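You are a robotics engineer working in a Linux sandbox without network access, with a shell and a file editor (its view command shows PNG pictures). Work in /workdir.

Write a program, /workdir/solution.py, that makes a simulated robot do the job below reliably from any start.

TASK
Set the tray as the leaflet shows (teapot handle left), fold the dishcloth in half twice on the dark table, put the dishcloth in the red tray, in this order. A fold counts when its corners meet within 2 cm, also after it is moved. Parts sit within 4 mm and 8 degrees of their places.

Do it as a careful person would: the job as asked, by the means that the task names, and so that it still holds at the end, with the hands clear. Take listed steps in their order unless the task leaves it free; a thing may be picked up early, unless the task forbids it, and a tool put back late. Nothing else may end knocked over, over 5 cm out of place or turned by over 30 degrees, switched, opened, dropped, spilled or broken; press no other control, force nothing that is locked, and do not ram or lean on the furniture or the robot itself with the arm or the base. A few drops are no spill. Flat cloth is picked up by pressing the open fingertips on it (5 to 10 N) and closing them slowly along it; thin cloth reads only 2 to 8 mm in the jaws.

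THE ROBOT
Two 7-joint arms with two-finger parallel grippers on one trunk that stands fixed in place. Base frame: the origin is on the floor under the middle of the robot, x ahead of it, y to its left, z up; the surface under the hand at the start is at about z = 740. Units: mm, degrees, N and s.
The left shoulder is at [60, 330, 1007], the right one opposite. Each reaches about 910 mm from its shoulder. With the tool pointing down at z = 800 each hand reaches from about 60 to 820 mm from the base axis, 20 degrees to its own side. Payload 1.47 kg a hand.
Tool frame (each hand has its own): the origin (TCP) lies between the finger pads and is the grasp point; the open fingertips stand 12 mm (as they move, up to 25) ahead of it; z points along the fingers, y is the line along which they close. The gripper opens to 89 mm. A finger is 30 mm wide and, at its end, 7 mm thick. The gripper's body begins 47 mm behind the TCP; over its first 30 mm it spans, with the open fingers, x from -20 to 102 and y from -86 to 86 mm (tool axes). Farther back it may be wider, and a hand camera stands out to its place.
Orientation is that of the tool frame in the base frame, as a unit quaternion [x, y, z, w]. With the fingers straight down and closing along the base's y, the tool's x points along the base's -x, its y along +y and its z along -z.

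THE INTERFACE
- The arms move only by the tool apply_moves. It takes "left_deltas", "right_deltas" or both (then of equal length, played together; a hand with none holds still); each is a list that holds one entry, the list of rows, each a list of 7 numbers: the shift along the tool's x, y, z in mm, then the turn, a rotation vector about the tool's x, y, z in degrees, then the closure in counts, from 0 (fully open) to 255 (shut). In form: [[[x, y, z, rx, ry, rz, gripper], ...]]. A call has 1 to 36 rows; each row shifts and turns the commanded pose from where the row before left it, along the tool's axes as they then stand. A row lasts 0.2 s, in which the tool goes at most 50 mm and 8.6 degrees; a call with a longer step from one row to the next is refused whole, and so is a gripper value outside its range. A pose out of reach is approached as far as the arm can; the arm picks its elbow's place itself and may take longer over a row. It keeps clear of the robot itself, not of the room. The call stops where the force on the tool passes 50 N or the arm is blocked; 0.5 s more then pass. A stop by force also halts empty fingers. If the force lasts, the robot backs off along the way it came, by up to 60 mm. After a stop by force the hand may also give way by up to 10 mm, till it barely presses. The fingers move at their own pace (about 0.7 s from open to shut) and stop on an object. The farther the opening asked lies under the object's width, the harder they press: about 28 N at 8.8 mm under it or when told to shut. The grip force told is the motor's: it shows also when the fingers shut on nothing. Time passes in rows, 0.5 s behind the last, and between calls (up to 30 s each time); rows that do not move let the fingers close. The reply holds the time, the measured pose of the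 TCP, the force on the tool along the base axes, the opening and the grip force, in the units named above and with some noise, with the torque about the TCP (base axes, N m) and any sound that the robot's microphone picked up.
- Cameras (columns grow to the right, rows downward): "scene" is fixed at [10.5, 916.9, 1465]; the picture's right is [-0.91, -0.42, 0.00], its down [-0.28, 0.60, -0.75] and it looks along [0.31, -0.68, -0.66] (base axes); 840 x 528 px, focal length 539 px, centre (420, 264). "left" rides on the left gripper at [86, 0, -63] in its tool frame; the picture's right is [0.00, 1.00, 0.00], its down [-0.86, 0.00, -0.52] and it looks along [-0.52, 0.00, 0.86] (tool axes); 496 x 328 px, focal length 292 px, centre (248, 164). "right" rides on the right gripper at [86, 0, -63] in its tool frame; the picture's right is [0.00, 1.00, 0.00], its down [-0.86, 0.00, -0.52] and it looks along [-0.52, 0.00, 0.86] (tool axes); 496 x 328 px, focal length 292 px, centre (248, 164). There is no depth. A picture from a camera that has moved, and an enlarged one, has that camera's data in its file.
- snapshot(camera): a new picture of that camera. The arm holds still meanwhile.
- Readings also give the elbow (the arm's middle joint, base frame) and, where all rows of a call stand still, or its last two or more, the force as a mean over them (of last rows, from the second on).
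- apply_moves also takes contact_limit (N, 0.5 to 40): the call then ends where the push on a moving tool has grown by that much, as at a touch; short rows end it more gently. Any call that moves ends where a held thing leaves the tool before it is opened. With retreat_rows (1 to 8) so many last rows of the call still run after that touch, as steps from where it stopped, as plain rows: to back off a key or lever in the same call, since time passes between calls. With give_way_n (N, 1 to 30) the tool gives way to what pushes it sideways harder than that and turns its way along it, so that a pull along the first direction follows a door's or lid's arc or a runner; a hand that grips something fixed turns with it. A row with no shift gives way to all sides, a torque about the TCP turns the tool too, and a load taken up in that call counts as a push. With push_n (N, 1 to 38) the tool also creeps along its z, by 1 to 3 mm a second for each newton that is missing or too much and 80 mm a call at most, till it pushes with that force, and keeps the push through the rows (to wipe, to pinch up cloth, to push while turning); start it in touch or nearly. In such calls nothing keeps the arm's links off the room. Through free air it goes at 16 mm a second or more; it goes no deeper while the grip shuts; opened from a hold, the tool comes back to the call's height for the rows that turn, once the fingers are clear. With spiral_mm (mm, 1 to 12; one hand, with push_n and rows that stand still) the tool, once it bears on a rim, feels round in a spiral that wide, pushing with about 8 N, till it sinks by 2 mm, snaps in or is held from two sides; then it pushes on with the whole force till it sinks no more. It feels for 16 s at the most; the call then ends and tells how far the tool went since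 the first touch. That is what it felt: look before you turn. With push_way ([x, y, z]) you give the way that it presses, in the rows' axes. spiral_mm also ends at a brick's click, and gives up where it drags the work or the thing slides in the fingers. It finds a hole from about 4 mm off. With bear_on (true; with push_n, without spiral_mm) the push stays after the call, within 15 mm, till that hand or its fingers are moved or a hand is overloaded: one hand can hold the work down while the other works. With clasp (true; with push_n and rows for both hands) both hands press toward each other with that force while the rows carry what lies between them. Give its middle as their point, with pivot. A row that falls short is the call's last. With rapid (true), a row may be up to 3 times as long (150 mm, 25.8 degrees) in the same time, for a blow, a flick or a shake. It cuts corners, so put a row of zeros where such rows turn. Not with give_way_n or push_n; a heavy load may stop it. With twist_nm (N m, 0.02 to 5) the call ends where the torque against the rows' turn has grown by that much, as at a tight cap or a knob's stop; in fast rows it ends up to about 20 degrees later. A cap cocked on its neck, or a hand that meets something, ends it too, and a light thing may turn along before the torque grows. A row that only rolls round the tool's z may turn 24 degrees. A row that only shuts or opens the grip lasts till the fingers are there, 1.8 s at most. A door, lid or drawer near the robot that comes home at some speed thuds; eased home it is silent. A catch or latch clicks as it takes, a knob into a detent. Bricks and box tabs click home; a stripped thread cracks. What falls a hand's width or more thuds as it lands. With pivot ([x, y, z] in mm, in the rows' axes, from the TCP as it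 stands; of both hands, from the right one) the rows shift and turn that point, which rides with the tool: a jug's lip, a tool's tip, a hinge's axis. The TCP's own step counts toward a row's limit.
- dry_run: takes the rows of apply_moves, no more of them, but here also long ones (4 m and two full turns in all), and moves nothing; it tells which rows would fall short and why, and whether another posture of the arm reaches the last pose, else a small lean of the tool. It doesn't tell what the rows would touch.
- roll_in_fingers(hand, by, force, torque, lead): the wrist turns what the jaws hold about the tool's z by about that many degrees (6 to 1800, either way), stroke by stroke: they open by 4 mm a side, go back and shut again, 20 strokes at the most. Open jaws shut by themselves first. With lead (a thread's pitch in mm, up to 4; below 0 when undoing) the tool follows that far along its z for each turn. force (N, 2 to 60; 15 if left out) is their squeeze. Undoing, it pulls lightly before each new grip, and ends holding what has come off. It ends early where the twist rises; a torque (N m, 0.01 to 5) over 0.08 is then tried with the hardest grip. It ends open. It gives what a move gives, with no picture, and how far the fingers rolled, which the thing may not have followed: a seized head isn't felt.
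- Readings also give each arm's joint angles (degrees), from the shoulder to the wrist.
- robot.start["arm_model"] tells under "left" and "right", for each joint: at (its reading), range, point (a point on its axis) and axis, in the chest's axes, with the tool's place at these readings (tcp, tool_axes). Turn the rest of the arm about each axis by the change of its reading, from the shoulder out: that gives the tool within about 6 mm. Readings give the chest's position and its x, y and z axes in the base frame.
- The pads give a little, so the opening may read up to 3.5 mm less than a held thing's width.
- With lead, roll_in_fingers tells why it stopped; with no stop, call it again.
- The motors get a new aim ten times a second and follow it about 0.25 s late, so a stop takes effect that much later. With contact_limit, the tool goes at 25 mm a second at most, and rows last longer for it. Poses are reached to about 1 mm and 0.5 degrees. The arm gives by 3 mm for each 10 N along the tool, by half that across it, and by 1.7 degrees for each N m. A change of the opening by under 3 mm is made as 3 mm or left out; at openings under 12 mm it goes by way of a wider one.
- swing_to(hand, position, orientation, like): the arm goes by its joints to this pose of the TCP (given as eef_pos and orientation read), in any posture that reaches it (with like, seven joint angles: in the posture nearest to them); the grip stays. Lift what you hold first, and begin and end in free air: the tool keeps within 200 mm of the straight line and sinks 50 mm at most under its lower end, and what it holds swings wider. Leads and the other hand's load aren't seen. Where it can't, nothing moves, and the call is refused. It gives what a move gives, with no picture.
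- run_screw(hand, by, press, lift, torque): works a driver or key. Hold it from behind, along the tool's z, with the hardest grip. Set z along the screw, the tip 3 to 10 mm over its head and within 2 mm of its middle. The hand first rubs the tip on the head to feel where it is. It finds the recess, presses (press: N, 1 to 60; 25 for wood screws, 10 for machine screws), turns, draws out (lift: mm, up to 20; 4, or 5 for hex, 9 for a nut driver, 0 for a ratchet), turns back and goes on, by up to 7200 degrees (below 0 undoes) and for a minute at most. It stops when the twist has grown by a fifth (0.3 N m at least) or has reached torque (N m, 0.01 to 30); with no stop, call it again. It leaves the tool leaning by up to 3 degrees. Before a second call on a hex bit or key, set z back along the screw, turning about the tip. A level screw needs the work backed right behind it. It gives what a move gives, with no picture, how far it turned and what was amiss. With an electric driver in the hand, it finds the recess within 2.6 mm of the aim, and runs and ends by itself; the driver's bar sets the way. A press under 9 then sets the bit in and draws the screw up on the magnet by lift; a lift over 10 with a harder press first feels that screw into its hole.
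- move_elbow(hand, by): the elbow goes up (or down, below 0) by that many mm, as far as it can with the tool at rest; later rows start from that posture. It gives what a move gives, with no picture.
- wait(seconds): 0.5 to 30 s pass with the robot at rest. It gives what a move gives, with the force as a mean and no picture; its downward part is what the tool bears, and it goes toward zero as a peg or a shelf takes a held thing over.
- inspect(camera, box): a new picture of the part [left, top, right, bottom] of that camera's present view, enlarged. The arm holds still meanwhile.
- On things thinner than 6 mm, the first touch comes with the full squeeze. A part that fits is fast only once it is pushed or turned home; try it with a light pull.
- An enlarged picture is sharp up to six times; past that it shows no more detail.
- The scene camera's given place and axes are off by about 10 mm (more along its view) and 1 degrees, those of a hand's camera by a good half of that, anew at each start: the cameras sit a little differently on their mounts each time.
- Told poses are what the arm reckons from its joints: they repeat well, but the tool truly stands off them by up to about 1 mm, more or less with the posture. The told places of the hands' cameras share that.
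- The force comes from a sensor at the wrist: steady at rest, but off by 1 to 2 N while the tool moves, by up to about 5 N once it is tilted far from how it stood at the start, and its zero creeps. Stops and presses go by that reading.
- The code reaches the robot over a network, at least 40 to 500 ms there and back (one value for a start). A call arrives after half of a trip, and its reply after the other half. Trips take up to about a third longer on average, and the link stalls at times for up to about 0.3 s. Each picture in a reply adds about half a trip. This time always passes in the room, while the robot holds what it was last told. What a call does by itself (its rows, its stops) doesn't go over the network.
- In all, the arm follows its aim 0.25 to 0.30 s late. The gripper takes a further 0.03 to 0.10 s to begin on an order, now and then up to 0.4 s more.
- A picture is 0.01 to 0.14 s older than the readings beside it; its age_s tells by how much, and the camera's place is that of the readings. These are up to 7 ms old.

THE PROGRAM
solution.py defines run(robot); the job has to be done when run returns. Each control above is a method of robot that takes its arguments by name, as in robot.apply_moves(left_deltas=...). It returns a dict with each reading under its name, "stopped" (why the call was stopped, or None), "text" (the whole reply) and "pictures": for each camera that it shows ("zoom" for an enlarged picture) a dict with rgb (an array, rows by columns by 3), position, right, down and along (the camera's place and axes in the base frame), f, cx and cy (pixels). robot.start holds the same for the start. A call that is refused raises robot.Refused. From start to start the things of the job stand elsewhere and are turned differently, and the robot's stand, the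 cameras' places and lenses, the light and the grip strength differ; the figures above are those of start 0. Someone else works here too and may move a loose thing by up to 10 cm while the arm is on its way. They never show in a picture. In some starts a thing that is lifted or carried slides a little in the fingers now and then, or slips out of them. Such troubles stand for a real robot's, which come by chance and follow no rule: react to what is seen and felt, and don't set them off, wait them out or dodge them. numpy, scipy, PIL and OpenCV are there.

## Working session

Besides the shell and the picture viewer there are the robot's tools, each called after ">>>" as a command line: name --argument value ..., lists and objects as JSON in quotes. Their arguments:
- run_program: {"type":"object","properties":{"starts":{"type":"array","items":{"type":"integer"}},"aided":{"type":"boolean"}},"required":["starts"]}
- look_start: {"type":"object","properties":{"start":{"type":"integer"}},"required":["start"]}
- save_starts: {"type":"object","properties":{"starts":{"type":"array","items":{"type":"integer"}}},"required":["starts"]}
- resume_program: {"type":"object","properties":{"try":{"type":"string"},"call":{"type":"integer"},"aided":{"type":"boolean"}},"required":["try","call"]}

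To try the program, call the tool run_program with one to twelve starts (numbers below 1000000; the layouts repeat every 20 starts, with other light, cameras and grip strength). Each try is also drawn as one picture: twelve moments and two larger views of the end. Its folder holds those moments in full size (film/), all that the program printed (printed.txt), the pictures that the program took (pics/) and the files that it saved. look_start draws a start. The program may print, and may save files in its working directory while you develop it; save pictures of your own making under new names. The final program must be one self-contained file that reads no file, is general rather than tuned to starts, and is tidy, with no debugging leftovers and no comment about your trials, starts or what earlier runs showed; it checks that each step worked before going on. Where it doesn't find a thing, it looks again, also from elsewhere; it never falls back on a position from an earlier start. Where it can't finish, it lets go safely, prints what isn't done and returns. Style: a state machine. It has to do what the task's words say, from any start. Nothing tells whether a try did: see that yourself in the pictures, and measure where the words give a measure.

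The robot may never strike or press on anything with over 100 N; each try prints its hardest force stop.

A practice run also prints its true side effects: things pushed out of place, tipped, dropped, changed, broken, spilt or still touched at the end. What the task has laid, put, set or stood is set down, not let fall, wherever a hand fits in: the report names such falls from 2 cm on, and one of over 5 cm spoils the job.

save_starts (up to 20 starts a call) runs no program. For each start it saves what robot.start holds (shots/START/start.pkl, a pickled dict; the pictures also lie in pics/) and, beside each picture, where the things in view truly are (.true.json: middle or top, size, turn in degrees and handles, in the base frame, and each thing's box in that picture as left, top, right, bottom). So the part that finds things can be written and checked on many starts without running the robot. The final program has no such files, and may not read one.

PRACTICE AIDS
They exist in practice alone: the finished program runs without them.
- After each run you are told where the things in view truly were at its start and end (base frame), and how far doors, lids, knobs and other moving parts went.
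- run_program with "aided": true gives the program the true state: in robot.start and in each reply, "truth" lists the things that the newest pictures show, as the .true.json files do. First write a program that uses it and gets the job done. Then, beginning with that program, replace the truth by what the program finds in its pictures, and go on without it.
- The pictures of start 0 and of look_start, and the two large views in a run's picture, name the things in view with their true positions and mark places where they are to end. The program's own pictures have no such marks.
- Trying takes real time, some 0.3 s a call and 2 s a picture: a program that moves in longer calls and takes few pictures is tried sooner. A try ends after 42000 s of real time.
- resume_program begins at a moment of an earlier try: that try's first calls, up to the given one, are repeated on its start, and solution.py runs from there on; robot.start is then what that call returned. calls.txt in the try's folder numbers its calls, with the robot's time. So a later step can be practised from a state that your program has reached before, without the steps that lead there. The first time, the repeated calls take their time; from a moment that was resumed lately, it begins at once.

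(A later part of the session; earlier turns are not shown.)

```bash
cd /workdir && cat src/f_fold.py src/g_run.py
```

```text
# ---------------------------------------------------------------- folding the cloth

class ClothFolding:
    """The states in which both hands fold the dishcloth and lay it in the red tray. Each returns the next.

    The first fold hangs the cloth from its middle line and draws it out double, its open edge toward the robot.
    The second turns the right half over the left, so that all four corners lie at the near left.
    """

    HEM = 48.0              # how much of the edge is gathered for the second fold
    LANDING = 54.0          # how far beyond the fingers that edge comes to lie
    LEFT_REACH = (335, -312)    # the farthest spot at which the left hand can take an edge

    def __init__(self, rig, table, then):
        self.rig, self.left, self.right, self.table, self.then = rig, rig.left, rig.right, table, then
        self.sheet = self.flat = self.hands = None
        self.folds, self.nudges, self.in_tray = 0, 0, False

    def look_at(self, target, distance, yaw):
        return look_at(self.right, at(target, TABLE), distance, yaw, self.table.hulls())

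    def measure(self, near, distance, height, yaws=(180, 120, 240)):
        """Looks at the cloth, from elsewhere if need be, till a view shows all of it."""
        for farther, yaw in enumerate(yaws):
            view = self.look_at(near, distance + 50 * farther, yaw)
            sheet = view and find_sheet(view, near, TABLE + height)
            if sheet and sheet.whole:
                self.sheet = sheet
                return sheet
            near = sheet.centre if sheet else near
        raise Trouble('the dishcloth was not seen whole')

    def travel(self, arm, goal, width):
        travel(arm, goal, self.table.hulls(), width=width)

    def withdraw_left(self):
        pose = self.left.pose
        self.left.move(pose.raised_to(max(pose.p[2], TABLE + 120)).shifted([-15, 50, 0]),
                       Pose(np.array([max(pose.p[0], 360), max(pose.p[1] + 200, 180), TABLE + 220]), pose.yaw))

    def find_cloth(self):
        tray = self.table.tray.centre
        for spot in ((450, tray[1] - 350), (450, tray[1] - 550), (620, tray[1] - 350), (400, tray[1] - 200)):
            view = self.look_at(spot, 500, 120)
            self.sheet = view and find_sheet(view, spot)
            if self.sheet:
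                return self.find_red_tray if self.right.calibrated else self.fit_camera
        raise Trouble('the dishcloth was not found')

    def fit_camera(self):
        """Looks at the pattern from three sides, which shows how the camera sits on the hand."""
        near = self.sheet.centre
        views = [self.look_at(near + X * ahead, distance, yaw)
                 for ahead, distance, yaw in ((0, 440, 270), (20, 480, 180), (60, 440, 90))]
        sightings = [(view, find_sheet(view, near)) for view in views if view]
        sightings = [(view, sheet) for view, sheet in sightings if sheet]
        if len(sightings) > 1:
            calibrate_on_cloth(self.right, *zip(*sightings))
        if not self.right.calibrated:
            raise Trouble("the dishcloth's pattern was not seen well")
        return self.find_red_tray

    def locate_red_tray(self):
        known, cloth = self.table.red_tray, self.sheet.centre
        for spot in (known.centre if known else cloth - Y * 270, cloth - Y * 330, cloth + [150, -270, 0]):
            view = self.look_at(spot, 430, 180)
            red = view and find_red_tray(view, spot)
            if red:
                self.table.red_tray = red
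                return red
        raise Trouble('the red tray was not found')

    def find_red_tray(self):
        self.locate_red_tray()
        return self.assess

    def assess(self):
        """Tells from the cloth's size how far the folding has got."""
        sheet = self.measure(self.sheet.centre + X * 60, 440, 1.5, (90, 180, 270))
        if sheet.size.min() > 230 and (not self.flat or sheet.measures(self.flat.size, 35, 15)):
            self.flat, self.folds = self.flat or sheet, 0
            return self.take_middle
        if not self.flat:
            raise Trouble('the dishcloth does not lie open')
        if self.table.red_tray.holds(sheet.centre[None]):
            return self.check_in_tray
        return self.check_double if sheet.size[1] > 0.75 * self.flat.size[1] else self.check_stack

    def take_middle(self):
        """Pinches both ends of the middle line."""
        sheet = self.sheet
        right, left = (sheet.middle(end + sheet.y * inward, sheet.x)
                       for end, inward in zip(sheet.ends(sheet.centre, sheet.y), (22, -22)))
        yaw = heading(left - right)
        self.hands = Hands(self.rig, {self.right: Hold(right, yaw), self.left: Hold(left, yaw)})
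        for arm, hold in self.hands.holds.items():
            self.travel(arm, hold.pose(100, 46), 46)
        self.confirm_unmoved()
        self.hands.pinch(46)
        if not self.hands.have_cloth():
            raise Trouble('the fingers did not get hold of the dishcloth')
        return self.lay_double

    def confirm_unmoved(self):
        """Sees, from over the cloth, that its squares still are where they were measured."""
        squares = blue_squares(Plan(self.right.look(), self.sheet.centre, 220))
        gaps = np.linalg.norm(squares[:, None] - self.sheet.squares, axis=2)
        if not len(squares) or np.percentile(gaps.min(1), 70) > 8:
            raise Trouble('the dishcloth is not where it was')

    def lay_double(self):
        """Lifts the cloth till both halves hang, and draws them out on the table beside the red tray."""
        hands, red, length = self.hands, self.table.red_tray, self.sheet.size[0] / 2 - 27
        half = apart(*(hold.p for hold in hands.holds.values())) / 2
        x = min(red.centre[0] - 85, self.LEFT_REACH[0]) + 140
        y = max(red.hull()[:, 1].max() + 44, self.LEFT_REACH[1]) + self.sheet.size[1] / 2
        hands.holds = {self.right: Hold(at((x, y - half), TABLE), 90), self.left: Hold(at((x, y + half), TABLE), 90)}
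        run = X * (1.15 * length + 25)
        hands.must(lambda arm, hold: [arm.pose.raised_to(hold.pose(length + 15).p[2]), hold.pose(length + 15, 0, -run)],
                   pace=25, hold=4)
        hands.must(lambda arm, hold: [hold.pose(length - 15, 0, X * 40 - run), hold.pose(10)], pace=18, hold=1)
        hands.move(lambda arm, hold: [Step(width=25), Step(rows=2), arm.pose.shifted([25, 0, 12]),
                                      arm.pose.shifted([30, 0, 80])], pace=15)
        self.withdraw_left()
        self.sheet.centre = at((x - 70, y), TABLE)
        return self.check_double

    def check_double(self):
        """Halves that are out of line make the outline longer or wider than half the cloth."""
        sheet = self.measure(self.sheet.centre, 340, 3)
        self.folds = int(sheet.measures(self.flat.size / [2, 1], (8, 30), (15, 22)))
        if not self.folds:
            raise Trouble("the first fold's corners do not meet")
        return self.take_edge

    def take_edge(self):
        """Grips the right edge, the right hand by the crease and the left by the loose corners."""
        sheet, hem = self.sheet, self.HEM
        near, far = sheet.ends(sheet.centre - sheet.y * 105, sheet.x)
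        holds = {self.right: Hold(sheet.ends(far - sheet.x * 25, sheet.y)[0] + sheet.y * hem, sheet.turn + 180, -14),
                 self.left: Hold(sheet.ends(near + sheet.x * 28, sheet.y)[0] + sheet.y * hem, sheet.turn)}
        self.hands = grip = EdgeGrip(self.rig, holds, -sheet.y, hem + 5, 2)
        self.travel(self.right, grip.over(self.right, 100), grip.opening)
        self.travel(self.left, grip.over(self.left, 110).shifted(Y * 150), grip.opening)
        self.left.move(grip.over(self.left, 100))
        self.confirm_unmoved()
        grip.take()
        if not grip.have_cloth() or self.left.width < 3.3:
            NOTE(self.rig, 'BAD %.1f %.1f'%(self.left.width, self.right.width)); self.left.look()
            grip.give_back()
            raise Trouble('the fingers did not get both plies of the dishcloth')
        return self.turn_over

    def turn_over(self):
        """Carries the edge over the left half. That half slides a little meanwhile, so each hand aims by its corner."""
        sheet, hands = self.sheet, self.hands
        x, y, starts = sheet.x, sheet.y, hands.holds
        hands.holds = {arm: hold._replace(p=sheet.ends(hold.p, y)[1] - y * self.LANDING - x) for arm, hold in starts.items()}
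        hands.must(lambda arm, hold: [starts[arm].pose(25, 0, y * 15), starts[arm].pose(48, 0, y * 45),
                                      hold.pose(48, 0, -y * 15)], pace=12, hold=2)
        sides = {self.left: -1, self.right: 1}
        corners = {arm: sheet.corner(side, 1) for arm, side in sides.items()}
        for _ in range(2):
            slides = {arm: corner_slide(arm.look(), corners[arm], side * x, y) for arm, side in sides.items()}
            corners = {arm: corners[arm] + slides[arm] for arm in sides}
            hands.holds = {arm: hold.moved(x * (slides[self.left] @ x) + y * (slides[arm] @ y))
                           for arm, hold in hands.holds.items()}
            hands.must(lambda arm, hold: [hold.pose(48)], pace=8, hold=2)
        hands.shift(y * 10)
        hands.must(lambda arm, hold: [hold.pose(15)], pace=8, hold=1)
        return self.smooth

    def smooth(self):
        """Opens the jaws forward and brushes the gathered edge flat with the trailing fingers, twice."""
        hands, y = self.hands, self.sheet.y
        hands.move(lambda arm, hold: [Step(hold.pose(15, w, y * (w - 4) / 2), w) for w in (14, 24, 35, 46)], pace=12, hold=2)
        hands.move(lambda arm, hold: [hold.pose(11, 46, y * 21), hold.pose(11, 46, y * 36), Step(hold.pose(13, 24, y * 50), 24, 5)], pace=6, hold=1)
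        hands.move(lambda arm, hold: [hold.pose(50, 24, y * 50), Step(hold.pose(50, 12, -y * 32), 12)], pace=25, hold=1)
        hands.move(lambda arm, hold: [hold.pose(13, 12, -y * 32), hold.pose(12, 12, y * 25)], pace=8, hold=1)
        hands.rise(40, 12)
        corner = hands.holds[self.left].moved(y * 32 - self.sheet.x * 10)
        self.left.move(corner.pose(40), corner.pose(14), pace=12, hold=1)
        self.left.move(Step(rows=10), push_n=10)
        self.left.move(corner.pose(50), pace=12)
        self.withdraw_left()
        self.sheet.centre = self.sheet.centre + y * self.sheet.size[1] / 4
        return self.check_stack

    def top_corner(self):
        """The corner of the stack's top ply, known by its pattern."""
        flat, sheet = self.flat, self.sheet
        margin = flat.corner(1, -1) - flat.last_square(1, -1)
        return sheet.last_square(-1, 1) - turned(margin, sheet.turn - flat.turn)

    def stagger(self):
        """The way from the top ply's corner to that of the whole stack."""
        return self.sheet.corner(-1, 1) - self.top_corner()

    def is_neat(self):
        return self.sheet.measures(self.flat.size / 2, 25, 26) and np.linalg.norm(self.stagger()) < 20

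    def check_stack(self):
        self.measure(self.sheet.centre, 330, 9)
        self.folds = 1 + self.is_neat()
        return self.take_stack

    def take_stack(self):
        """Grips all four plies by the second crease while the left hand holds the corners down."""
        sheet = self.sheet
        self.locate_red_tray()
        crease, open_edge = sheet.ends(sheet.centre, sheet.y)
        hold = Hold(crease + sheet.y * 72, sheet.turn + 180, -10)
        self.hands = grip = EdgeGrip(self.rig, {self.right: hold}, -sheet.y, 82, 4)
        self.travel(self.right, grip.over(self.right, 110), grip.opening)
        self.confirm_unmoved()
        self.right.move(grip.over(self.right, 45))
        pin = Hold(sheet.ends(open_edge - sheet.y * 28, sheet.x)[0] + sheet.x * 24, sheet.turn, -20)
        self.travel(self.left, pin.pose(100, 0, Y * 120), 0)
        self.left.move(pin.pose(50), pin.pose(10), pace=20, hold=1)
        self.left.move(Step(rows=4), push_n=8, bear_on=True)
        grip.take()
        self.left.move(self.left.pose.shifted(Z * 25), pace=15)
        self.withdraw_left()
        if not grip.have_cloth(4.5):
            grip.give_back()
            raise Trouble('the fingers did not get all plies of the folded dishcloth')
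        return self.lay_in_tray

    def lay_in_tray(self):
        """Draws the stack over the tray's rim, lets the arch spring open and pats it flat."""
        red, arm = self.table.red_tray, self.right
        hold, y = Hold(red.centre, red.turn + 180), way(red.turn + 90)
        path = ((220, 55), (140, 62), (85, 55), (27, 38), (3, 22), (0, 18))
        self.hands.must(lambda *_: [hold.pose(height, 0, y * behind) for behind, height in path], pace=15, hold=1)
        arm.move(*[Step(hold.pose(18, w, -y * (w - 12) / 2), w) for w in (36, 60, 85)], hold=3)
        arm.move(arm.pose.shifted(Z * 60), Step(hold.pose(60, 0, -y * 32), 0, 4), pace=15, hold=1)
        arm.move(hold.pose(16, 0, -y * 32), pace=8, hold=1)
        arm.move(Step(rows=3), push_n=4)
        self.hands.rise(70, 20)
        self.sheet.centre = red.centre
        return self.check_in_tray

    def check_in_tray(self):
        sheet = self.measure(self.sheet.centre, 330, 14)
        self.in_tray = self.table.red_tray.holds(sheet.edge)
        if self.in_tray and self.stagger() @ sheet.y > 14 and self.nudges < 3:
            return self.square_up
        self.folds = min(self.folds, 1 + self.is_neat())
        return self.then

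    def square_up(self):
        """Slides the open edge against the tray's side, where the plies that stand out are held back."""
        sheet, red, arm = self.sheet, self.table.red_tray, self.right
        y = way(red.turn + 90)
        room = max(red.HALF[1] - 6 - (sheet.corner(-1, 1) - red.centre) @ y, 0)
        spot = Hold(self.top_corner() + sheet.x * 30 - sheet.y * 42, red.turn + 180)
        self.travel(arm, spot.pose(60), 0)
        arm.must(spot.pose(21), pace=12, hold=2)
        arm.move(Step(rows=8), push_n=2, bear_on=True)
        arm.move(arm.pose.shifted(y * (room + 8)), pace=2, push_n=2, bear_on=True)
        arm.move(arm.pose.shifted(Z * 60), pace=12)
        self.nudges += 1
        return self.check_in_tray

    def left_undone(self):
        steps = (("the first fold's corners do not meet", self.folds > 0),
                 ("the second fold's corners do not meet", self.folds > 1),
                 ('the dishcloth is not in the red tray', self.in_tray))
        return [lack for lack, done in steps if not done]

    def let_go(self):
        """Lowers cloth that is still held, opens the fingers and lifts both hands clear."""
        holding = [arm for arm in (self.left, self.right) if arm.asked < 1 < arm.width]
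        if holding:
            self.rig.move({arm: [arm.pose.raised_to(TABLE + 40)] for arm in holding}, pace=5, contact_limit=8)
            self.rig.move({arm: [Step(width=40)] for arm in holding}, hold=3)
        self.rig.move({arm: [arm.pose.raised_to(max(arm.pose.p[2], TABLE + 140))] for arm in (self.left, self.right)}, pace=20)
        if self.left.pose.p[1] < 170:
            self.withdraw_left()

    def recover(self):
        self.let_go()
        return self.find_cloth


# ---------------------------------------------------------------- the job

PATIENCE = 6    # how many troubles in a row are met before the job is given up


def run(robot):
    """Runs the states one after the other. After a trouble the hands let go, look again and go on from there."""
    rig, table = Rig(robot), Table()
    cloth = ClothFolding(rig, table, then=None)
    tea = TraySetting(rig, table, then=cloth.find_cloth)
    state, troubles = tea.find_tray, Counter()
    rig.rest()
    while state:
        job = state.__self__
        try:
            state = state()
        except (Trouble, robot.Refused, ValueError, IndexError) as trouble:
            print(f'{state.__name__}: {trouble}')
            stage = job, len(job.left_undone())
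            troubles[stage] += 1
            if troubles[stage] > PATIENCE:
                with suppress(Trouble, robot.Refused):
                    job.let_go()
                break
            state = getattr(trouble, 'remedy', None) or job.recover
    rig.rest()
    undone = tea.left_undone() + cloth.left_undone()
    print('Not done: ' + '; '.join(undone) + '.' if undone else 'Done.')
```

```bash
cd /workdir && cat src/e_tea.py
```

```text
# ---------------------------------------------------------------- setting the tray

class Place(NamedTuple):
    """A place in the leaflet. Heights count from the tray's floor."""
    kind: Kind
    ring: int
    seat: float         # height of the part's foot when it sits there
    brim: float         # height of what it has to pass into or over
    play: float = 2.0   # how far above its seat the hand may feel a touch when it has gone in
    push: float = 0.0   # N with which it is pushed home


LEAFLET = (Place(TEAPOT, 0, 0, 5, play=2.5), Place(STRAINER, 0, 30, 64, play=12), Place(TEAPOT_LID, 0, 59, 66, play=4),
           Place(CADDY, 1, 0, 5), Place(CADDY_LID, 1, 56, 70, play=11, push=15),
           *(Place(CUP, k, 0, 5) for k in (5, 4, 3, 2)))
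HANDLE_LEFT = 90.0
SQUEEZE = 11.0      # how far under a part's width the jaws are driven


class Table:
    """What is known to stand on the table."""

    def __init__(self):
        self.tray, self.red_tray, self.leaflet, self.parts = None, None, None, []

    @property
    def loose(self):
        return [part for part in self.parts if not part.placed]

    def hulls(self, *but):
        hulls = [[[0, 0, 0, 0]], self.tray and self.tray.hull(), self.red_tray and self.red_tray.hull(), self.leaflet]
        return np.vstack([h for h in hulls if h is not None] + [part.hull() for part in self.parts if part not in but])

    def on_ring(self, index):
        """The parts that are set on this ring, from the bottom up."""
        return sorted((part for part in self.parts if part.placed and apart(part.foot, self.tray.ring(index)) < 15),
                      key=lambda part: part.foot[2])

    @property
    def free_rings(self):
        return [k for k in range(len(RINGS)) if not self.on_ring(k)]

    def sight_loose(self, view, kinds, near, half):
        """The parts of these kinds that the view shows standing loose on the table or on the tray."""
        def on_tray(sighting):
            kind, foot = sighting.part.kind, sighting.part.foot
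            if clearance(foot[None], self.tray.hull()) > 0:
                return sighting
            rim = view.onto(view.project(foot + Z * kind.rim.height), TRAY_FLOOR + 2 + kind.rim.height)
            return sight_part(view, kind, rim - Z * kind.rim.height)

        taken = np.vstack([self.leaflet] + [part.hull() for part in self.parts if part.placed])
        sightings = [on_tray(s) for kind in kinds for s in find_parts(view, kind, at(near, TABLE), half)]
        return [s for s in sightings if s and clearance(s.part.foot[None], taken) > 12]

    def move_tray(self, tray):
        for part in self.parts:
            if part.placed:
                part.foot = tray.centre + turned(part.foot - self.tray.centre, tray.turn - self.tray.turn)
                part.turn += tray.turn - self.tray.turn
        self.tray = tray

    def take_stock(self, sightings, wanted):
        """Takes for the loose parts those on which two views agree. Returns the kinds that are still missing."""
        def votes(one):
            return sum(s.score - 0.45 for s in sightings
                       if s.part.kind is one.part.kind and apart(s.part.foot, one.part.foot) < 5)

        missing, found = list(wanted), []
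        for sighting in sorted(sightings, key=lambda s: (-votes(s), -s.score)):
            part = sighting.part
            if votes(sighting) > 0.6 and part.kind in missing and all(apart(part.foot, p.foot) > 40 for p in found):
                missing.remove(part.kind)
                found.append(part)
        self.parts = [part for part in self.parts if part.placed] + found
        return missing

    def update(self, view):
        """Follows the loose parts in a close view. Returns those that it shows."""
        shown = []
        for part in self.loose:
            sighting = sight_part(view, part.kind, part.foot, 5)
            if not sighting and fit_rim(view, part.kind.rim, part.foot).seen > 0.8:
                others = [p for p in self.loose if p is not part]
                sighting = next((s for s in self.sight_loose(view, [part.kind], part.foot, 120)
                                 if s.score > 0.6 and all(apart(s.part.foot, p.foot) > 45 for p in others)), None)
            if sighting:
                part.foot = sighting.part.foot
                part.turn = sighting.part.turn if sighting.score > 0.55 else part.turn
                shown.append(part)
        return shown


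class TraySetting:
    """The states in which the left hand sets the tray. Each returns the next."""

    SURVEY = (((-140, -90), 400, 180), ((-140, 150), 400, 180), ((-20, 270), 420, 180), ((120, 170), 450, 180),
              ((-110, -40), 380, 270), ((-100, 220), 380, 90), ((80, 260), 400, 90), ((-200, 60), 330, 270),
              ((60, -100), 450, 180), ((-60, 380), 420, 180))
    PROBES = [0 * X] + [r * way(a) for r, angles in ((2.4, (0, 180, 90, 270)), (4.8, range(0, 360, 45)), (7.2, (0, 180)))
                        for a in angles]

    def __init__(self, rig, table, then):
        self.arm, self.table, self.then = rig.left, table, then
        self.todo = list(LEAFLET)
        self.part = self.goal = self.grasp = self.held = None

    @property
    def place(self):
        return self.todo[0]

    def look_at(self, target, distance, yaw):
        return look_at(self.arm, target, distance, yaw, self.table.hulls())

    def find_tray(self):
        table = self.table
        for spot in ((520, 230), (520, 60), (520, 400), (650, 230)):
            view = self.look_at(at(spot, TABLE), 540, 180)
            tray = view and find_tray(view, at(spot, TABLE))
            if not tray:
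                continue
            if len(table.free_rings) > 2:
                tray = fit_tray(view, tray, table.free_rings, (0, 180))
            if not table.tray or apart(tray.centre, table.tray.centre) > 6:
                table.move_tray(Tray(at(tray.centre, TABLE), tray.turn))
            return self.find_leaflet
        raise Trouble('the bamboo tray was not found')

    def find_leaflet(self):
        table = self.table
        for shift in ((100, -20), (120, 130), (120, -170), (220, 0)):
            view = self.look_at(table.tray.centre + at(shift, 0), 540, 180)
            leaflet = view and find_leaflet(view, table.tray)
            if leaflet is not None:
                table.leaflet = leaflet
                return self.measure_tray if table.free_rings else self.survey
        raise Trouble('the leaflet was not found')

    def measure_tray(self):
        """Measures the rings from three sides, which also shows how the camera sits on the hand."""
        table, free, sightings = self.table, self.table.free_rings, []
        for shift, distance, yaw in (((0, 20), 300, 270), ((0, 0), 250, 180), ((0, -20), 300, 90)):
            view = self.look_at(table.tray.centre + at(shift, 0), distance, yaw)
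            rings = view and see_rings(view, fit_tray(view, table.tray, free), free)
            if rings:
                sightings.append((view, np.array(list(rings)), view.project(list(rings.values())), RING_TOP))
        if not self.arm.calibrated and len(sightings) == 3:
            calibrate(self.arm, sightings)
        if not self.arm.calibrated:
            raise Trouble("the tray's rings were not seen well")
        rings = [ring for view, ids, pixels, z in sightings for ring in zip(ids, view.onto(pixels, z))]
        if len(rings) > 1:
            table.move_tray(tray_through(rings, table.tray))
        for part in table.on_ring(0)[-1:] + table.on_ring(1)[-1:]:
            fits = [fit_rim(view, part.kind.rim, part.foot, 5) for view, *_ in sightings]
            part.foot = np.mean([fit.foot for fit in fits if fit.good] or [part.foot], axis=0)
        return self.survey

    def survey(self):
        """Looks round the tray till all parts that are not yet on it are found."""
        table, wanted, sightings = self.table, [place.kind for place in self.todo], []
        missing = wanted
        for shift, distance, yaw in self.SURVEY:
            view = self.look_at(table.tray.centre + at(shift, 0), distance, yaw)
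            if view:
                sightings += table.sight_loose(view, set(wanted), table.tray.centre + at(shift, 0), 380)
                missing = table.take_stock(sightings, wanted)
            if not missing:
                return self.choose
        raise Trouble(f'the {missing[0].name} was not found')

    def choose(self):
        """Takes up the leaflet's next step."""
        if not self.todo:
            return self.review
        if abs(self.arm.reading('joint angles')[2]) > 35:
            self.arm.move(self.arm.pose.raised_to(max(self.arm.pose.p[2], TABLE + 230)))
            self.arm.go_to_rest()
        ring = self.table.tray.ring(self.place.ring)
        self.part = min((p for p in self.table.loose if p.kind is self.place.kind), key=lambda p: apart(p.foot, ring))
        return self.approach

    def seat(self):
        """The part as it is to sit."""
        below = self.table.on_ring(self.place.ring)
        centre = self.table.tray.ring(self.place.ring)
        if below:
            centre = 0.25 * centre + 0.75 * below[-1].foot
        return Part(self.place.kind, at(centre, TRAY_FLOOR + self.place.seat), HANDLE_LEFT + self.table.tray.turn)

    def approach(self):
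        """Goes over the part and sees whether it and its neighbours still stand where they stood."""
        table, part, kind = self.table, self.part, self.part.kind
        before = np.array([p.foot for p in table.loose])
        self.grasp = plan_grasp(self.arm, part, self.seat(), table.hulls(part, *table.on_ring(self.place.ring)))
        hover = grasp_pose(part, self.grasp.take, self.grasp.pitch).shifted(Z * (kind.top - kind.grip + 70))
        travel(self.arm, hover, table.hulls(), width=opening_for(kind))
        if part not in table.update(self.arm.look()):
            raise Trouble(f'the {kind.name} is not where it was')
        return self.approach if abs(before - [p.foot for p in table.loose]).max() > 8 else self.grip

    def grip(self):
        arm, part, kind = self.arm, self.part, self.part.kind
        pose = grasp_pose(part, self.grasp.take, self.grasp.pitch)
        above = pose.shifted(Z * (kind.top - kind.grip + 15))
        arm.move(above, hold=1)
        arm.settle(above)
        fit = fit_rim(arm.look(), kind.rim, part.foot)
        if fit.support < 0.4 or apart(fit.foot, part.foot) > 4:
            raise Trouble(f'the {kind.name} is not where it was')
        arm.move(pose, pace=5, contact_limit=6)
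        if arm.pose.p[2] > pose.p[2] + 4:
            raise Trouble(f'the fingers met something above the {kind.name}')
        arm.move(Step(width=kind.width - SQUEEZE, rows=2), hold=2)
        if abs(arm.width - kind.width + 1) > 3.5:
            raise Trouble(f'the fingers did not shut squarely on the {kind.name}')
        self.held = Held(arm, part)
        return self.carry

    def carry(self):
        arm, table, held = self.arm, self.table, self.held
        goal = self.seat()
        over = replace(goal, foot=at(goal.foot, TRAY_FLOOR + self.place.brim + 20))
        convey(arm, held.now(), held.pose_for(over, self.grasp.put), table.hulls(self.part))
        held.follow(arm.look())
        return self.set_down

    def set_down(self):
        """Lowers the part till it touches; where it lands on the brim, it is lifted and tried a little aside."""
        arm, held, place, goal = self.arm, self.held, self.place, self.seat()
        for shift in self.PROBES:
            pose = held.pose_for(goal, self.grasp.put).shifted(turned(shift, self.grasp.put))
            above = pose.shifted(Z * (place.brim - place.seat + 5))
            arm.move(arm.pose.raised_to(max(arm.pose.p[2], above.p[2])), above, hold=1)
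            arm.settle(above)
            arm.move(pose.shifted(-Z * 16), pace=2.5, contact_limit=5)
            held.check()
            if arm.pose.p[2] < pose.p[2] + place.play:
                break
        else:
            raise Trouble(f'the {place.kind.name} did not go into its place')
        if place.push:
            arm.move(Step(rows=10), push_n=place.push)
        self.part.foot, self.part.turn = goal.foot, goal.turn
        arm.move(Step(width=place.kind.width + 8), hold=2)
        self.held = None
        arm.move(arm.pose.shifted(Z * (place.kind.top - place.kind.grip + 65)), pace=20, hold=1)
        return self.check

    def check(self):
        """Sees whether the part sits in its place; if not, it is taken again."""
        part, goal, view = self.part, self.seat(), self.arm.look()
        fit = fit_rim(view, part.kind.rim, part.foot, 6)
        if fit.support < 0.4:
            raise Trouble(f'the {part.kind.name} is not where it was set')
        part.foot = fit.foot
        if part.kind is TEAPOT:
            part.turn = handle_heading(view, part.foot)[0]
        if apart(part.foot, goal.foot) > (4 if self.place.seat else 3.2) or abs(wrap(part.turn - goal.turn)) > 5.5:
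            raise Trouble(f'the {part.kind.name} does not sit in its place', self.approach)
        self.confirm_tray(view)
        part.placed = True
        self.todo.pop(0)
        self.table.update(view)
        return self.choose

    def confirm_tray(self, view):
        """Makes sure that the tray has stayed: by a ring in this view, else by its outline from above."""
        tray = self.table.tray
        if not see_rings(view, tray, set(self.table.free_rings) - {self.place.ring}):
            view = self.look_at(tray.centre, 450, 180)
            outline = view and find_tray(view, tray.centre)
            if outline and apart(outline.centre, tray.centre) > 8:
                raise Trouble('the bamboo tray is not where it was')

    def review(self):
        """Looks at the set tray from both ends. A part that sits too high seems to stand in two places."""
        table = self.table
        views = [self.look_at(table.tray.centre + Y * aside, 380, 180) for aside in (-110, 110)]
        for place in {place.ring: place for place in LEAFLET}.values():
            part, ring = table.on_ring(place.ring)[-1], table.tray.ring(place.ring)
            fits = [fit_rim(view, part.kind.rim, part.foot, 6) for view in views if view]
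            feet = [fit.foot for fit in fits if fit.support > 0.4]
            REVIEW(part, fits, ring)
            part.foot = np.mean(feet or [part.foot], axis=0)
            if not feet or apart(part.foot, ring) > 4.5 or apart(feet[0], feet[-1]) > 5.5:
                part.placed, self.todo = False, [place]
                raise Trouble(f'the {part.kind.name} no longer sits in its place', self.choose if feet else None)
        self.arm.go_to_rest()
        return self.then

    def left_undone(self):
        return [f'the {place.kind.name} is not set' for place in self.todo]

    def let_go(self):
        """Sets a part that is still held back where it was taken, and lifts the open hand clear."""
        arm, held, self.held = self.arm, self.held, None
        if held and held.holds:
            with suppress(Trouble):
                convey(arm, held.now(), held.pose.shifted(Z * 20), self.table.hulls(held.part))
            arm.move(arm.pose.shifted(Z * (TABLE - held.now().foot[2] - 10)), pace=5, contact_limit=5)
        if self.part:
            arm.move(Step(width=min(max(arm.width, self.part.kind.width) + 8, OPEN)), hold=2)
        arm.move(arm.pose.raised_to(max(arm.pose.p[2], TABLE + 170)), Step(width=OPEN), pace=20)

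    def recover(self):
        self.let_go()
        return self.find_tray


class Held:
    """A part in the hand: its foot and its axis in the tool's frame."""

    SLIDES = ((0, 0), (0, 6), (0, -6), (0, 12), (0, -12), (7, 0), (-7, 0), (7, 8), (-7, 8), (0, 18))

    def __init__(self, arm, part):
        self.arm, self.part, self.pose = arm, part, arm.pose
        self.foot = (part.foot - arm.pose.p) @ arm.pose.axes * [1, 0, 1]
        self.axis = Z @ arm.pose.axes
        self.first = self.measure(arm.look())

    def measure(self, view, slides=((0, 0),)):
        """Foot and axis as the view shows them, sought at each of these slides in turn; or None."""
        pose = view.pose
        for x, z in slides:
            fit = fit_rim(view, self.part.kind.rim, pose.to_base(self.foot + [x, 0, z]), 5, loose=True)
            if fit.seen > 0.4 and fit.support > (0.95 if x or z else 0.8):
                return (fit.foot - pose.p) @ pose.axes, fit.axis @ pose.axes
        return None

    @property
    def holds(self):
        return self.arm.width > self.part.kind.width - SQUEEZE + 2.5

    def check(self):
        if not self.holds:
            raise Trouble(f'the {self.part.kind.name} slipped out of the fingers')

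    def follow(self, view):
        """Takes account of a slide in the fingers. A small one along the line of sight can't be told from none."""
        self.check()
        last = self.measure(view, self.SLIDES)
        if self.first and last:
            slide, tilt = np.subtract(last, self.first)
            sight = self.foot + self.axis * self.part.kind.rim.height - CAMERA_PLACE
            slide -= sight * np.clip(slide[0], -5.5, 5.5) / sight[0]
            if np.linalg.norm(slide) > 3:
                self.foot = self.foot + slide * [1, 0, 1]
            if np.linalg.norm(tilt) > 0.12:
                self.axis = self.axis + tilt

    def now(self):
        pose = self.arm.pose
        return replace(self.part, foot=pose.to_base(self.foot), turn=self.part.turn + pose.yaw - self.pose.yaw)

    def pose_for(self, goal, yaw):
        """The pose of the hand with which the part stands upright as the goal."""
        if self.part.kind is TEAPOT:
            yaw = self.pose.yaw + goal.turn - self.part.turn
        pose = Pose(goal.foot, yaw, float(np.degrees(np.arctan2(self.axis[0], -self.axis[2]))))
        return pose.shifted(-pose.axes @ self.foot)
```

```bash
cd /workdir && for f in dev/mk.sh dev/mkx.sh dev/ts.sh dev/mkr.py dev/pars.py dev/x1.py dev/x2.py; do echo "=== $f"; cat $f; done; ls dev; ls
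```

```text
=== dev/mk.sh
cd /workdir; cat src/[a-g]_*.py dev/devtools.py dev/pars.py dev/hook.py > solution.py; python3 -c "import solution"
=== dev/mkx.sh
cd /workdir; cat src/[a-g]_*.py dev/devtools.py dev/pars.py dev/hook.py dev/x0.py dev/rdata.py $1 > solution.py; python3 -c "import solution"
=== dev/ts.sh
for d in /workdir/runs/$1_start*; do printf -- "--- ${d##*start}"; cut -c1-700 $d/log.txt | tr -d ',' | sed 's/-0\.0 /0 /g; s/\.0\b//g' | awk '/^ /{printf "%s",$0;next}{printf "\n%s",$0}END{print ""}' | tr -s ' '; done
=== dev/mkr.py
# embeds what a resumed cloth job needs, keyed by the right camera's focal length
exec(open('dev/vt.py').read())
import pickle,os
D={}
for r in sys.argv[1:]:
    M=meta(r.replace('_','_start')); i=[k for k,m in enumerate(M) if m['label'].startswith('confirm') and m['arm']=='right'][0]-1
    s=find_sheet(mkview(M[i]),tc(M[i]).mean(0)); T={t['name']:t for m in M for t in m['truth']}
    D[r]=dict(mount={m['arm']:m['mount'].tolist() for m in M},edge=s.edge.tolist(),sq=s.squares.round(2).tolist(),tray=T['bamboo tea tray']['centre'])
open('dev/rdata.py','w').write('RD='+repr(D[r])+'''
def job_of(rig):
    rig.right.look(); d=RD; t=Table(); t.tray=Tray(at(d['tray'],TABLE)); t.leaflet=np.array([[*(t.tray.centre+Y*k)[:2],90,835] for k in (-50,50)])
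    t.red_tray=RedTray(t.tray.centre+[-85,-625,0],0); job=ClothFolding(rig,t,None)
    for a in (rig.left,rig.right): a.mount=np.array(d['mount'][a.name]); a.calibrated=True
    job.flat=Sheet(np.array(d['edge']),np.array(d['sq']),True); job.sheet=Sheet(np.array(d['edge']),np.array(d['sq']),True); job.sheet.centre=at(corners(rig)[1]['centre'],TABLE); job.folds=1
    return job
def go(state,until=None):
    job=state.__self__; n=0
    while state and state.__name__!=until and n<3:
        try: state=state()
        except Trouble as e: state=e.remedy or job.recover; n+=1
def top(rig,label):
    R=rig.right; c,t=corners(rig); t=at(t['centre'],749); R.move(R.pose.raised_to(max(R.pose.p[2],840)),Step(R.vantage(t,300,180),89),hold=2); v=R.look(); shot(v,t,125,label); return find_sheet(v,t,749)
''')
=== dev/pars.py
CLOTH_ONLY=False
PARS=[dict()]
=== dev/x1.py
def lower_tip(p,w,yaw,lean,pitch=0):
    q=tips_at(p,w,yaw,pitch,-lean); return q.shifted(-q.axes[:,1]*w/2+Z*(7*np.sin(np.radians(lean))+15*abs(np.sin(np.radians(pitch)))))
def spat(job,s,path,l0,dx=0,pin=True):
    rig=job.rig; L,R=rig.left,rig.right; cr,oe=s.ends(s.centre+s.x*dx,s.y); yaw=s.turn+180
    f=lambda u,z,l,w: Step(lower_tip(at(cr+s.y*u,TABLE+z),w,yaw,l),w)
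    job.travel(R,f(-10,45,l0,55).pose,55)
    if pin:
        p = Hold(s.ends(oe - s.y * 28, s.x)[0] + s.x * 22, s.turn-25, -28); job.travel(L, p.pose(100, 0, Y * 120), 0)
        L.move(p.pose(50), p.pose(10), pace=20, hold=1); L.move(Step(rows=4), push_n=8, bear_on=True)
    R.move(f(-10,4,l0,55),pace=10,hold=2); R.move(f(-10,-6,l0,55),pace=1,contact_limit=3); log('z',R.pose.p[2]-f(-10,0,l0,55).pose.p[2]); L.look()
    R.move(R.pose.shifted(Z*.8),R.pose.shifted(s.y*path[0]+Z*.8),pace=4,hold=1); L.look()
    for q in path[1:]: R.move(f(*q),pace=5,hold=1); L.look()
    R.move(f(*q[:3],8),Step(width=0),pace=4,hold=3); L.look(); R.look(); log(' w',R.width); rep(rig,' grip')
    if pin: L.move(L.pose.shifted(Z * 25), pace=15); job.withdraw_left()
    return q
def lay(job,H=70):
    rig=job.rig; R=rig.right; red=job.table.red_tray; y=way(red.turn+90)
    f=lambda u,z,l,w=6: lower_tip(red.centre+y*u+Z*z,w,red.turn+180,l)
    R.move(f(200,H,45),pace=12,hold=1); rep(rig,' P'); R.look(); R.move(f(20,H,45),pace=12,hold=1); rep(rig,' P'); R.move(f(-35,H-15,40),pace=12,hold=1); rep(rig,' P')
    R.move(f(-40,10,25),pace=8,hold=1); rep(rig,' down'); R.move(Step(f(-48,10,25,35),35,3),Step(f(-62,30,20,45),45),f(-65,70,10,45),pace=6,hold=1); rep(rig,'END'); return top(rig,'e')
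def exp(rig):
    job=job_of(rig); s=top(rig,'s')
    spat(job,s,(24,(18,8,42,55)),42,-15); lay(job)
=== dev/x2.py
def lower_tip(p,w,yaw,lean,pitch=0):
    q=tips_at(p,w,yaw,pitch,-lean); return q.shifted(-q.axes[:,1]*w/2+Z*(7*np.sin(np.radians(lean))+15*abs(np.sin(np.radians(pitch)))))
def spat(job,s,path,l0,dx=0,pin=True):
    rig=job.rig; L,R=rig.left,rig.right; cr,oe=s.ends(s.centre+s.x*dx,s.y); yaw=s.turn+180
    f=lambda u,z,l,w: Step(lower_tip(at(cr+s.y*u,TABLE+z),w,yaw,l),w)
    job.travel(R,f(-10,45,l0,55).pose,55)
    if pin:
        p = Hold(s.ends(oe - s.y * 28, s.x)[0] + s.x * 22, s.turn-25, -28); job.travel(L, p.pose(100, 0, Y * 120), 0)
        L.move(p.pose(50), p.pose(10), pace=20, hold=1); L.move(Step(rows=4), push_n=8, bear_on=True)
    R.move(f(-10,4,l0,55),pace=10,hold=2); R.move(f(-10,-6,l0,55),pace=1,contact_limit=3); log('z',R.pose.p[2]-f(-10,0,l0,55).pose.p[2]); L.look()
    R.move(R.pose.shifted(Z*.8),R.pose.shifted(s.y*path[0]+Z*.8),pace=4,hold=1); L.look()
    for q in path[1:]: R.move(f(*q),pace=5,hold=1); L.look()
    R.move(f(*q[:3],8),Step(width=0),pace=4,hold=3); L.look(); R.look(); log(' w',R.width); rep(rig,' grip')
    if pin: L.move(L.pose.shifted(Z * 25), pace=15); job.withdraw_left()
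    return q
def lay(job,H=70):
    rig=job.rig; R=rig.right; red=job.table.red_tray; y=way(red.turn+90)
    f=lambda u,z,l,w=6: lower_tip(red.centre+y*u+Z*z,w,red.turn+180,l)
    R.move(f(200,H,45),pace=12,hold=1); rep(rig,' P'); R.look(); R.move(f(20,H,45),pace=12,hold=1); rep(rig,' P'); R.move(f(-35,H-15,40),pace=12,hold=1); rep(rig,' P')
    R.move(f(-40,10,25),pace=8,hold=1); rep(rig,' down'); R.move(Step(f(-48,10,25,35),35,3),Step(f(-62,30,20,45),45),f(-65,70,10,45),pace=6,hold=1); rep(rig,'END'); return top(rig,'e')
a.png
b.png
c1.py
c2.py
cal9.pkl
callno.py
cl.py
cmp.py
devtools.py
e1.py
e10.py
e11.py
e12.py
e2.py
e3.py
e4.py
e5.py
e6.py
e7.py
e8.py
e9.py
f1.py
f10.py
f11.py
f12.py
f13.py
f14.py
f15.py
f16.py
f2.py
f2p.py
f3.py
f4.py
f5.py
f6.py
f7.py
f8.py
f9.py
fc.py
g1.py
g2.py
g3.py
h0.py
h1.py
h2.py
h3.py
hook.py
keys.py
lib0.py
m0.png
m1.png
m2.png
m3.png
meta.py
mk.sh
mkr.py
mkr.sh
mkt.sh
mkx.sh
mont.py
pars.py
pp.py
prof.py
r1.py
r2.py
r3.py
rdata.py
side.py
sum.sh
t1.py
t2.py
t3.py
tmp
ts.sh
v1.py
v10.py
v11.py
v12.py
v13.py
v14.py
v15.py
v16.py
v17.py
v18.py
v2.py
v3.py
v4.py
v5.py
v6.py
v7.py
v8.py
v9.py
vis0.py
vt.py
x0.py
x1.py
x2.py
zr.py
zz.py
dev
pics
runs
shots
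solution.py
src
start0
```

```bash
cd /workdir && for f in dev/devtools.py dev/hook.py dev/x0.py dev/side.py dev/cmp.py dev/zz.py dev/callno.py; do echo "=== $f"; cat $f; done; grep -n "def travel" -A32 src/b_things.py src/c_sight.py | cut -d- -f3- | head -80
```

```text
=== dev/devtools.py


import pickle
META=[]
def log(*a):
    with open('log.txt','a') as f: print(*[np.round(x,1).tolist() if isinstance(x,(np.ndarray,float,np.floating)) else x for x in a],file=f)
TRUTH={}
_look=Arm.look
def look(self,label=''):
    r=self.rig.robot.snapshot(camera=self.name); p=dict(r['pictures'][self.name]); v=View(p,self)
    p['rgb']=cv2.imencode('.png',np.asarray(p['rgb'],np.uint8))[1]
    import inspect as I
    META.append(dict(label=label or I.stack()[1].function,pic=p,truth=r.get('truth'),pose=(self.reading('eef_pos'),self.reading('orientation')),width=self.width,arm=self.name,mount=self.mount.copy(),t=r.get('time_s')))
    self.rig.truth=r.get('truth')
    return v
Arm.look=look
def dump(): pickle.dump(META,open('meta.pkl','wb'))
_move=Rig.move
def move(self,paths,*a,**k):
    s=_move(self,paths,*a,**k)
    if s and 'left the tool' not in s and ('contact_limit' not in k or 'short' in s): log('STOP',self.reply['time_s'],s[:120],[(m.name,m.pose.p.round().tolist(),np.round(m.reading('joint angles')).tolist()) for m in paths],[l[:150] for l in self.reply['text'].split('\n') if 'reach' in l])
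    for l in self.reply['text'].split('\n'):
        if 'sound' in l.lower() or 'thud' in l or 'click' in l: log('SOUND',self.reply['time_s'],l[:100])
    return s
Rig.move=move
=== dev/hook.py
KINDS={'clay teapot':TEAPOT,'tea strainer':STRAINER,'teapot lid':TEAPOT_LID,'green tea caddy':CADDY,'caddy lid':CADDY_LID,'tasting cup':CUP}
G={}
def tfoot(t):
    f=at(t['centre'],t['foot_top_z'][0]); return f+turned([12.8,26.7,0],t['yaw']) if t['name']=='clay teapot' else f
def terr(rig,part):
    T=[t for t in rig.truth or [] if KINDS.get(t['name']) is part.kind]
    if not T: return None
    t=min(T,key=lambda t:apart(tfoot(t),part.foot)); return np.round(part.foot-tfoot(t),1).tolist()+([round(wrap(part.turn-t['yaw']+90))] if part.kind is TEAPOT else [])+[t.get('tilt')]
def corners(rig):
    rig.reply=rig.robot.wait(seconds=.5)
    t=[t for t in rig.reply['truth'] if t['name']=='dishcloth'] or [t for t in rig.truth if t['name']=='dishcloth']
    return np.array(t[0]['own_corners'])[[1,0,2,3]],t[0]
def rep(rig,tag):
    c,t=corners(rig); d=np.linalg.norm(c[:,None]-c,axis=2); d2=np.linalg.norm((c[:,None]-c)[...,:2],axis=2)
    mv='' if 'NL' not in G or np.linalg.norm(c[1]-G['NL'])>60 else '(%d %d)'%tuple((c[1]-G['NL'])[:2]); G['NL']=c[1]
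    log(tag+mv,'|'.join(' '.join(str(int(round(v))) for v in q) for q in c[[0,2,3]]-c[1]),*(('max',int(d.max()),int(d2.max())) if tag[0]!=' ' else ())); return c
ZS=[]
def shot(view,c,half,label):
    p=Plan(view,c,half,half/120); im=np.ascontiguousarray((p.rgb*(.4+.6*p.seen[...,None]))[::-1,::-1,::-1][:240,:240]).astype(np.uint8)
    cv2.putText(im,label,(3,18),0,.6,(0,255,255),2); ZS.append(im); cv2.imwrite('z.png',np.hstack(ZS))
LAST={}
_look2=Arm.look
def look2(self,label=''):
    import inspect as I
    LAST[self.name]=v=_look2(self,label or I.stack()[1].function); return v
Arm.look=look2
_fc=corner_slide
def corner_slide(view,near,x,y):
    c=_fc(view,near,x,y); log(' '+view.arm.name[0]+('?' if not c.any() else '%d/%d'%tuple(c[:2].round()) if view.arm.name=='left' else '%d'%round(c[1]))); return c
NOTE=rep
RV=[]
def REVIEW(part,fits,ring):
    RV.append((min(f.support for f in fits),apart(np.mean([f.foot for f in fits],0),ring),apart(fits[0].foot,fits[-1].foot)))
_mv2=Rig.move; PUTS=[]
def move2(self,paths,*a,**k):
    s=_mv2(self,paths,*a,**k)
    if k.get('contact_limit')==5: PUTS.append(round(self.left.pose.p[2]-paths[self.left][0].p[2]-16))
    if G.get('state')=='smooth':
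        G['n']+=1
        if G['n']==2: rep(self,' sw1')
    return s
Rig.move=move2
def after(job,n):
    table=job.table; rig=job.rig if hasattr(job,'rig') else job.arm.rig; L,R=rig.left,rig.right
    if n=='grip': G['f0']=job.held.foot
    if n=='carry':
        e=terr(rig,job.held.now())
        if e and (np.linalg.norm(e[:3])>2.8 or e[-1]>2) or (G['f0']!=job.held.foot).any(): log('slide',job.part.kind.name,len(META),job.held.foot-G['f0'],'err',e)
    if n=='check':
        e=terr(rig,replace(job.part,foot=at(min((table.tray.ring(k) for k in range(6)),key=lambda r:apart(r,job.part.foot)),job.part.foot[2]),turn=90))
        if e and (np.linalg.norm(e[:3])>2.8 or e[-1]>1): log('off',job.part.kind.name,e)
    if n=='review': r=np.array(RV[-6:]); log('TEA',int(rig.reply['time_s']),PUTS,np.r_[r[:,0].min(),r[:,1:].max(0)])
    if n=='check_double': c,_=corners(rig); G['NL']=c[1]; log('e1',(c[:2]-c[2:]).astype(int)[:,:2].ravel().tolist(),job.sheet.size.round())
    if n in('take_edge','take_stack'): log(' w',L.width,R.width)
    if n=='turn_over': c=rep(rig,' down')
    if n in('check_stack','check_in_tray'):
        c=rep(rig,n[-5:].upper()); s=job.sheet; log(' sz',*s.size.round(),'st',*job.stagger()[:2].round(),'' if job.is_neat() else 'UNNEAT'); shot(LAST['right'],s.centre,125,n[-5:])
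def hook(cls,n):
    import functools,traceback
    f=getattr(cls,n)
    @functools.wraps(f)
    def g(job):
        G['state']=n; G['n']=0; rig=job.rig if hasattr(job,'rig') else job.arm.rig
        if n=='survey' and CLOTH_ONLY:
            t=job.table; t.leaflet=np.vstack([t.leaflet,[[t.tray.centre[0]-150,t.tray.centre[1]-60,130,815]]]); rig.left.go_to_rest(); job.todo=[]; return job.then
        try: r=f(job)
        except Trouble as e:
            log('TROUBLE',n,str(e)[:90],int(rig.reply['time_s']),'pic',len(META),rig.left.width,rig.right.width,(job.part and terr(rig,job.part)) if cls is TraySetting else job.sheet and job.sheet.size)
            if cls is ClothFolding and job.sheet:
                shot(LAST['right'],job.sheet.centre,200,n)
                if n in('check_stack','check_in_tray'): after(job,n)
            raise
        except Exception: log(traceback.format_exc()[-700:]); raise
        try: after(job,n)
        except Exception: log('HOOK',traceback.format_exc()[-400:])
        return r
    setattr(cls,n,g)
import inspect as _I
for cls in (TraySetting,ClothFolding):
    for n,f in list(vars(cls).items()):
        if _I.isfunction(f) and len(_I.signature(f).parameters)==1 and 'return self.' in _I.getsource(f) and n not in('is_neat','seat','stagger'): hook(cls,n)
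_run=run
def run(robot):
    par=PARS[int(robot.start['pictures']['scene']['position'][0]*10)%len(PARS)]; globals().update(par)
    if len(PARS)>1: log('PAR',*par.values())
    try: _run(robot)
    except Exception: pass
    finally: dump()
=== dev/x0.py
SS=[]
def side(rig,label):
    L=rig.left; c,_=corners(rig); p=at(c[1]+[-75,-60,0],TABLE+22)
    L.move(L.pose.raised_to(max(L.pose.p[2],TABLE+90)),Step(tips_at(p+Z*70,89,0,-20),89),tips_at(p,89,0,-20),hold=2)
    v=L.look(); u=v.project(c[1]).astype(int); im=np.ascontiguousarray(v.rgb[max(u[1]-110,0):,:,::-1][:140]).astype(np.uint8)
    cv2.putText(im,label,(3,18),0,.6,(0,255,255),2); SS.append(im); cv2.imwrite('s.png',np.vstack(SS)); L.move(L.pose.shifted(Z*60))
def run(robot):
    import traceback
    rig=Rig(robot); rig.truth=[]
    for a in (rig.left,rig.right): a.asked=a.width
    try: exp(rig)
    except Exception: log(traceback.format_exc())
    finally: dump()
=== dev/side.py
exec(open('dev/vt.py').read())
M=meta(sys.argv[1].replace('_','_start')); ims=[]
for i in eval(sys.argv[2]):
    im=np.ascontiguousarray(M[i]['pic']['rgb'][::-1,::-1,::-1][:200,140:]); cv2.putText(im,str(i),(3,190),0,.6,(0,255,255),1); ims.append(im)
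while len(ims)%3: ims.append(ims[0]*0)
cv2.imwrite('dev/a.png',np.vstack([np.hstack(ims[k:k+3]) for k in range(0,len(ims),3)]))
=== dev/cmp.py
import sys; sys.path.insert(0,'dev')
from meta import *
ims=[]
for a in sys.argv[3:]:
    r,ii=a.split(':'); M=meta(r.replace('_','_start'))
    for i in eval('['+ii+']'):
        im=M[i]['pic']['rgb'][:,:,::-1].copy(); cv2.putText(im,f"{r} {i} {M[i]['label']}",(3,16),0,.6,(0,255,255),1); ims.append(im)
mont(ims,'dev/a.png',int(sys.argv[1]),int(sys.argv[2]))
=== dev/zz.py
import sys,cv2,glob,numpy as np
ims=[]
for d in sorted(glob.glob(f'runs/{sys.argv[1]}_start*')):
    if glob.glob(d+'/z.png'):
        i=cv2.imread(d+'/z.png'); i=np.hstack([i[:,:240],i[:,-240:]]); cv2.putText(i,d[-3:],(190,18),0,.6,(0,255,0),2); ims.append(i)
ims+=[ims[0]*0]*(-len(ims)%3); im=np.vstack([np.hstack(ims[k:k+3]) for k in range(0,len(ims),3)])
cv2.imwrite('dev/a.png',cv2.resize(im,None,fx=.75,fy=.75,interpolation=cv2.INTER_AREA))
=== dev/callno.py
import sys,pickle
# call numbers of the snapshots, by picture index
r=sys.argv[1]; M=pickle.load(open(f'runs/{r}/meta.pkl','rb')); S=[l.split()[0] for l in open(f'runs/{r}/calls.txt') if 'snapshot' in l]
print([(i,M[i]['label'][:7],int(S[i])) for i in range(len(M)-int(sys.argv[2]),len(M))]); print({m['arm']:m['mount'].round(2).tolist() for m in M})
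src/b_things.py:138:def travel(arm, goal, hulls, width):
    """Takes the empty hand up, across and down to the goal."""
    start, points = arm.pose, hand_points(max(arm.width, width))
    for height in np.arange(min(start.p[2], goal.p[2]), TABLE + 340, 15).tolist() + [TABLE + 340]:
        ends = [q.raised_to(max(height, q.p[2])) for q in (start, goal)]
        if all(clearance(q.to_base(points), hulls) > 18 for q in arm.route(*ends, 18)[:-1]):
            break
    arm.must(ends[0], *[Step(q, width) for q in arm.route(*ends)], goal, pace=40, hold=1)


def convey(arm, load, goal, hulls):
    """Carries a part to the goal, round things rather than over them, so that it never hangs higher than it must."""
    start = arm.pose
    points = np.vstack([hand_points(arm.width), (load.underside() - start.p) @ start.axes])
    lowest = start.p[2] - load.foot[2] + TABLE + HEADROOM
    direct = [q.raised_to(lowest) for q in [start] + arm.route(start, goal, int(apart(start.p, goal.p) / 16) + 4)]
    aside = way(heading(goal.p - start.p) + 90)

    def lift(pose):
        spots = pose.to_base(points)
        over = cdist(spots[:, :2], hulls[:, :2]) < hulls[:, 2] + 10
        return ((hulls[:, 3] + HEADROOM - spots[:, 2:]) * over).max()

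    def detour(where, by):
        bends = np.interp(np.linspace(0, 1, len(direct)), [0, where - 0.1, where + 0.1, 1], [0, by, by, 0])
        poses = [q.shifted(aside * bend) for q, bend in zip(direct, bends)]
        if by and not all(arm.reaches(q) and arm.polar(q)[1] > 220 for q in poses[1:-1]):
            return np.inf, poses
        lifts = maximum_filter1d([lift(q) for q in poses], 3)
        legs = np.linalg.norm(np.diff([q.p for q in poses], axis=0), axis=1)
        return legs @ (15 + np.minimum(lifts[1:], 50)) ** 2, [q.shifted(Z * up) for q, up in zip(poses, lifts)]

    ways = [detour(0.5, 0)] + [detour(where, by) for where in (0.3, 0.5, 0.7) for by in (-120, -75, -35, 35, 75, 120)]
```

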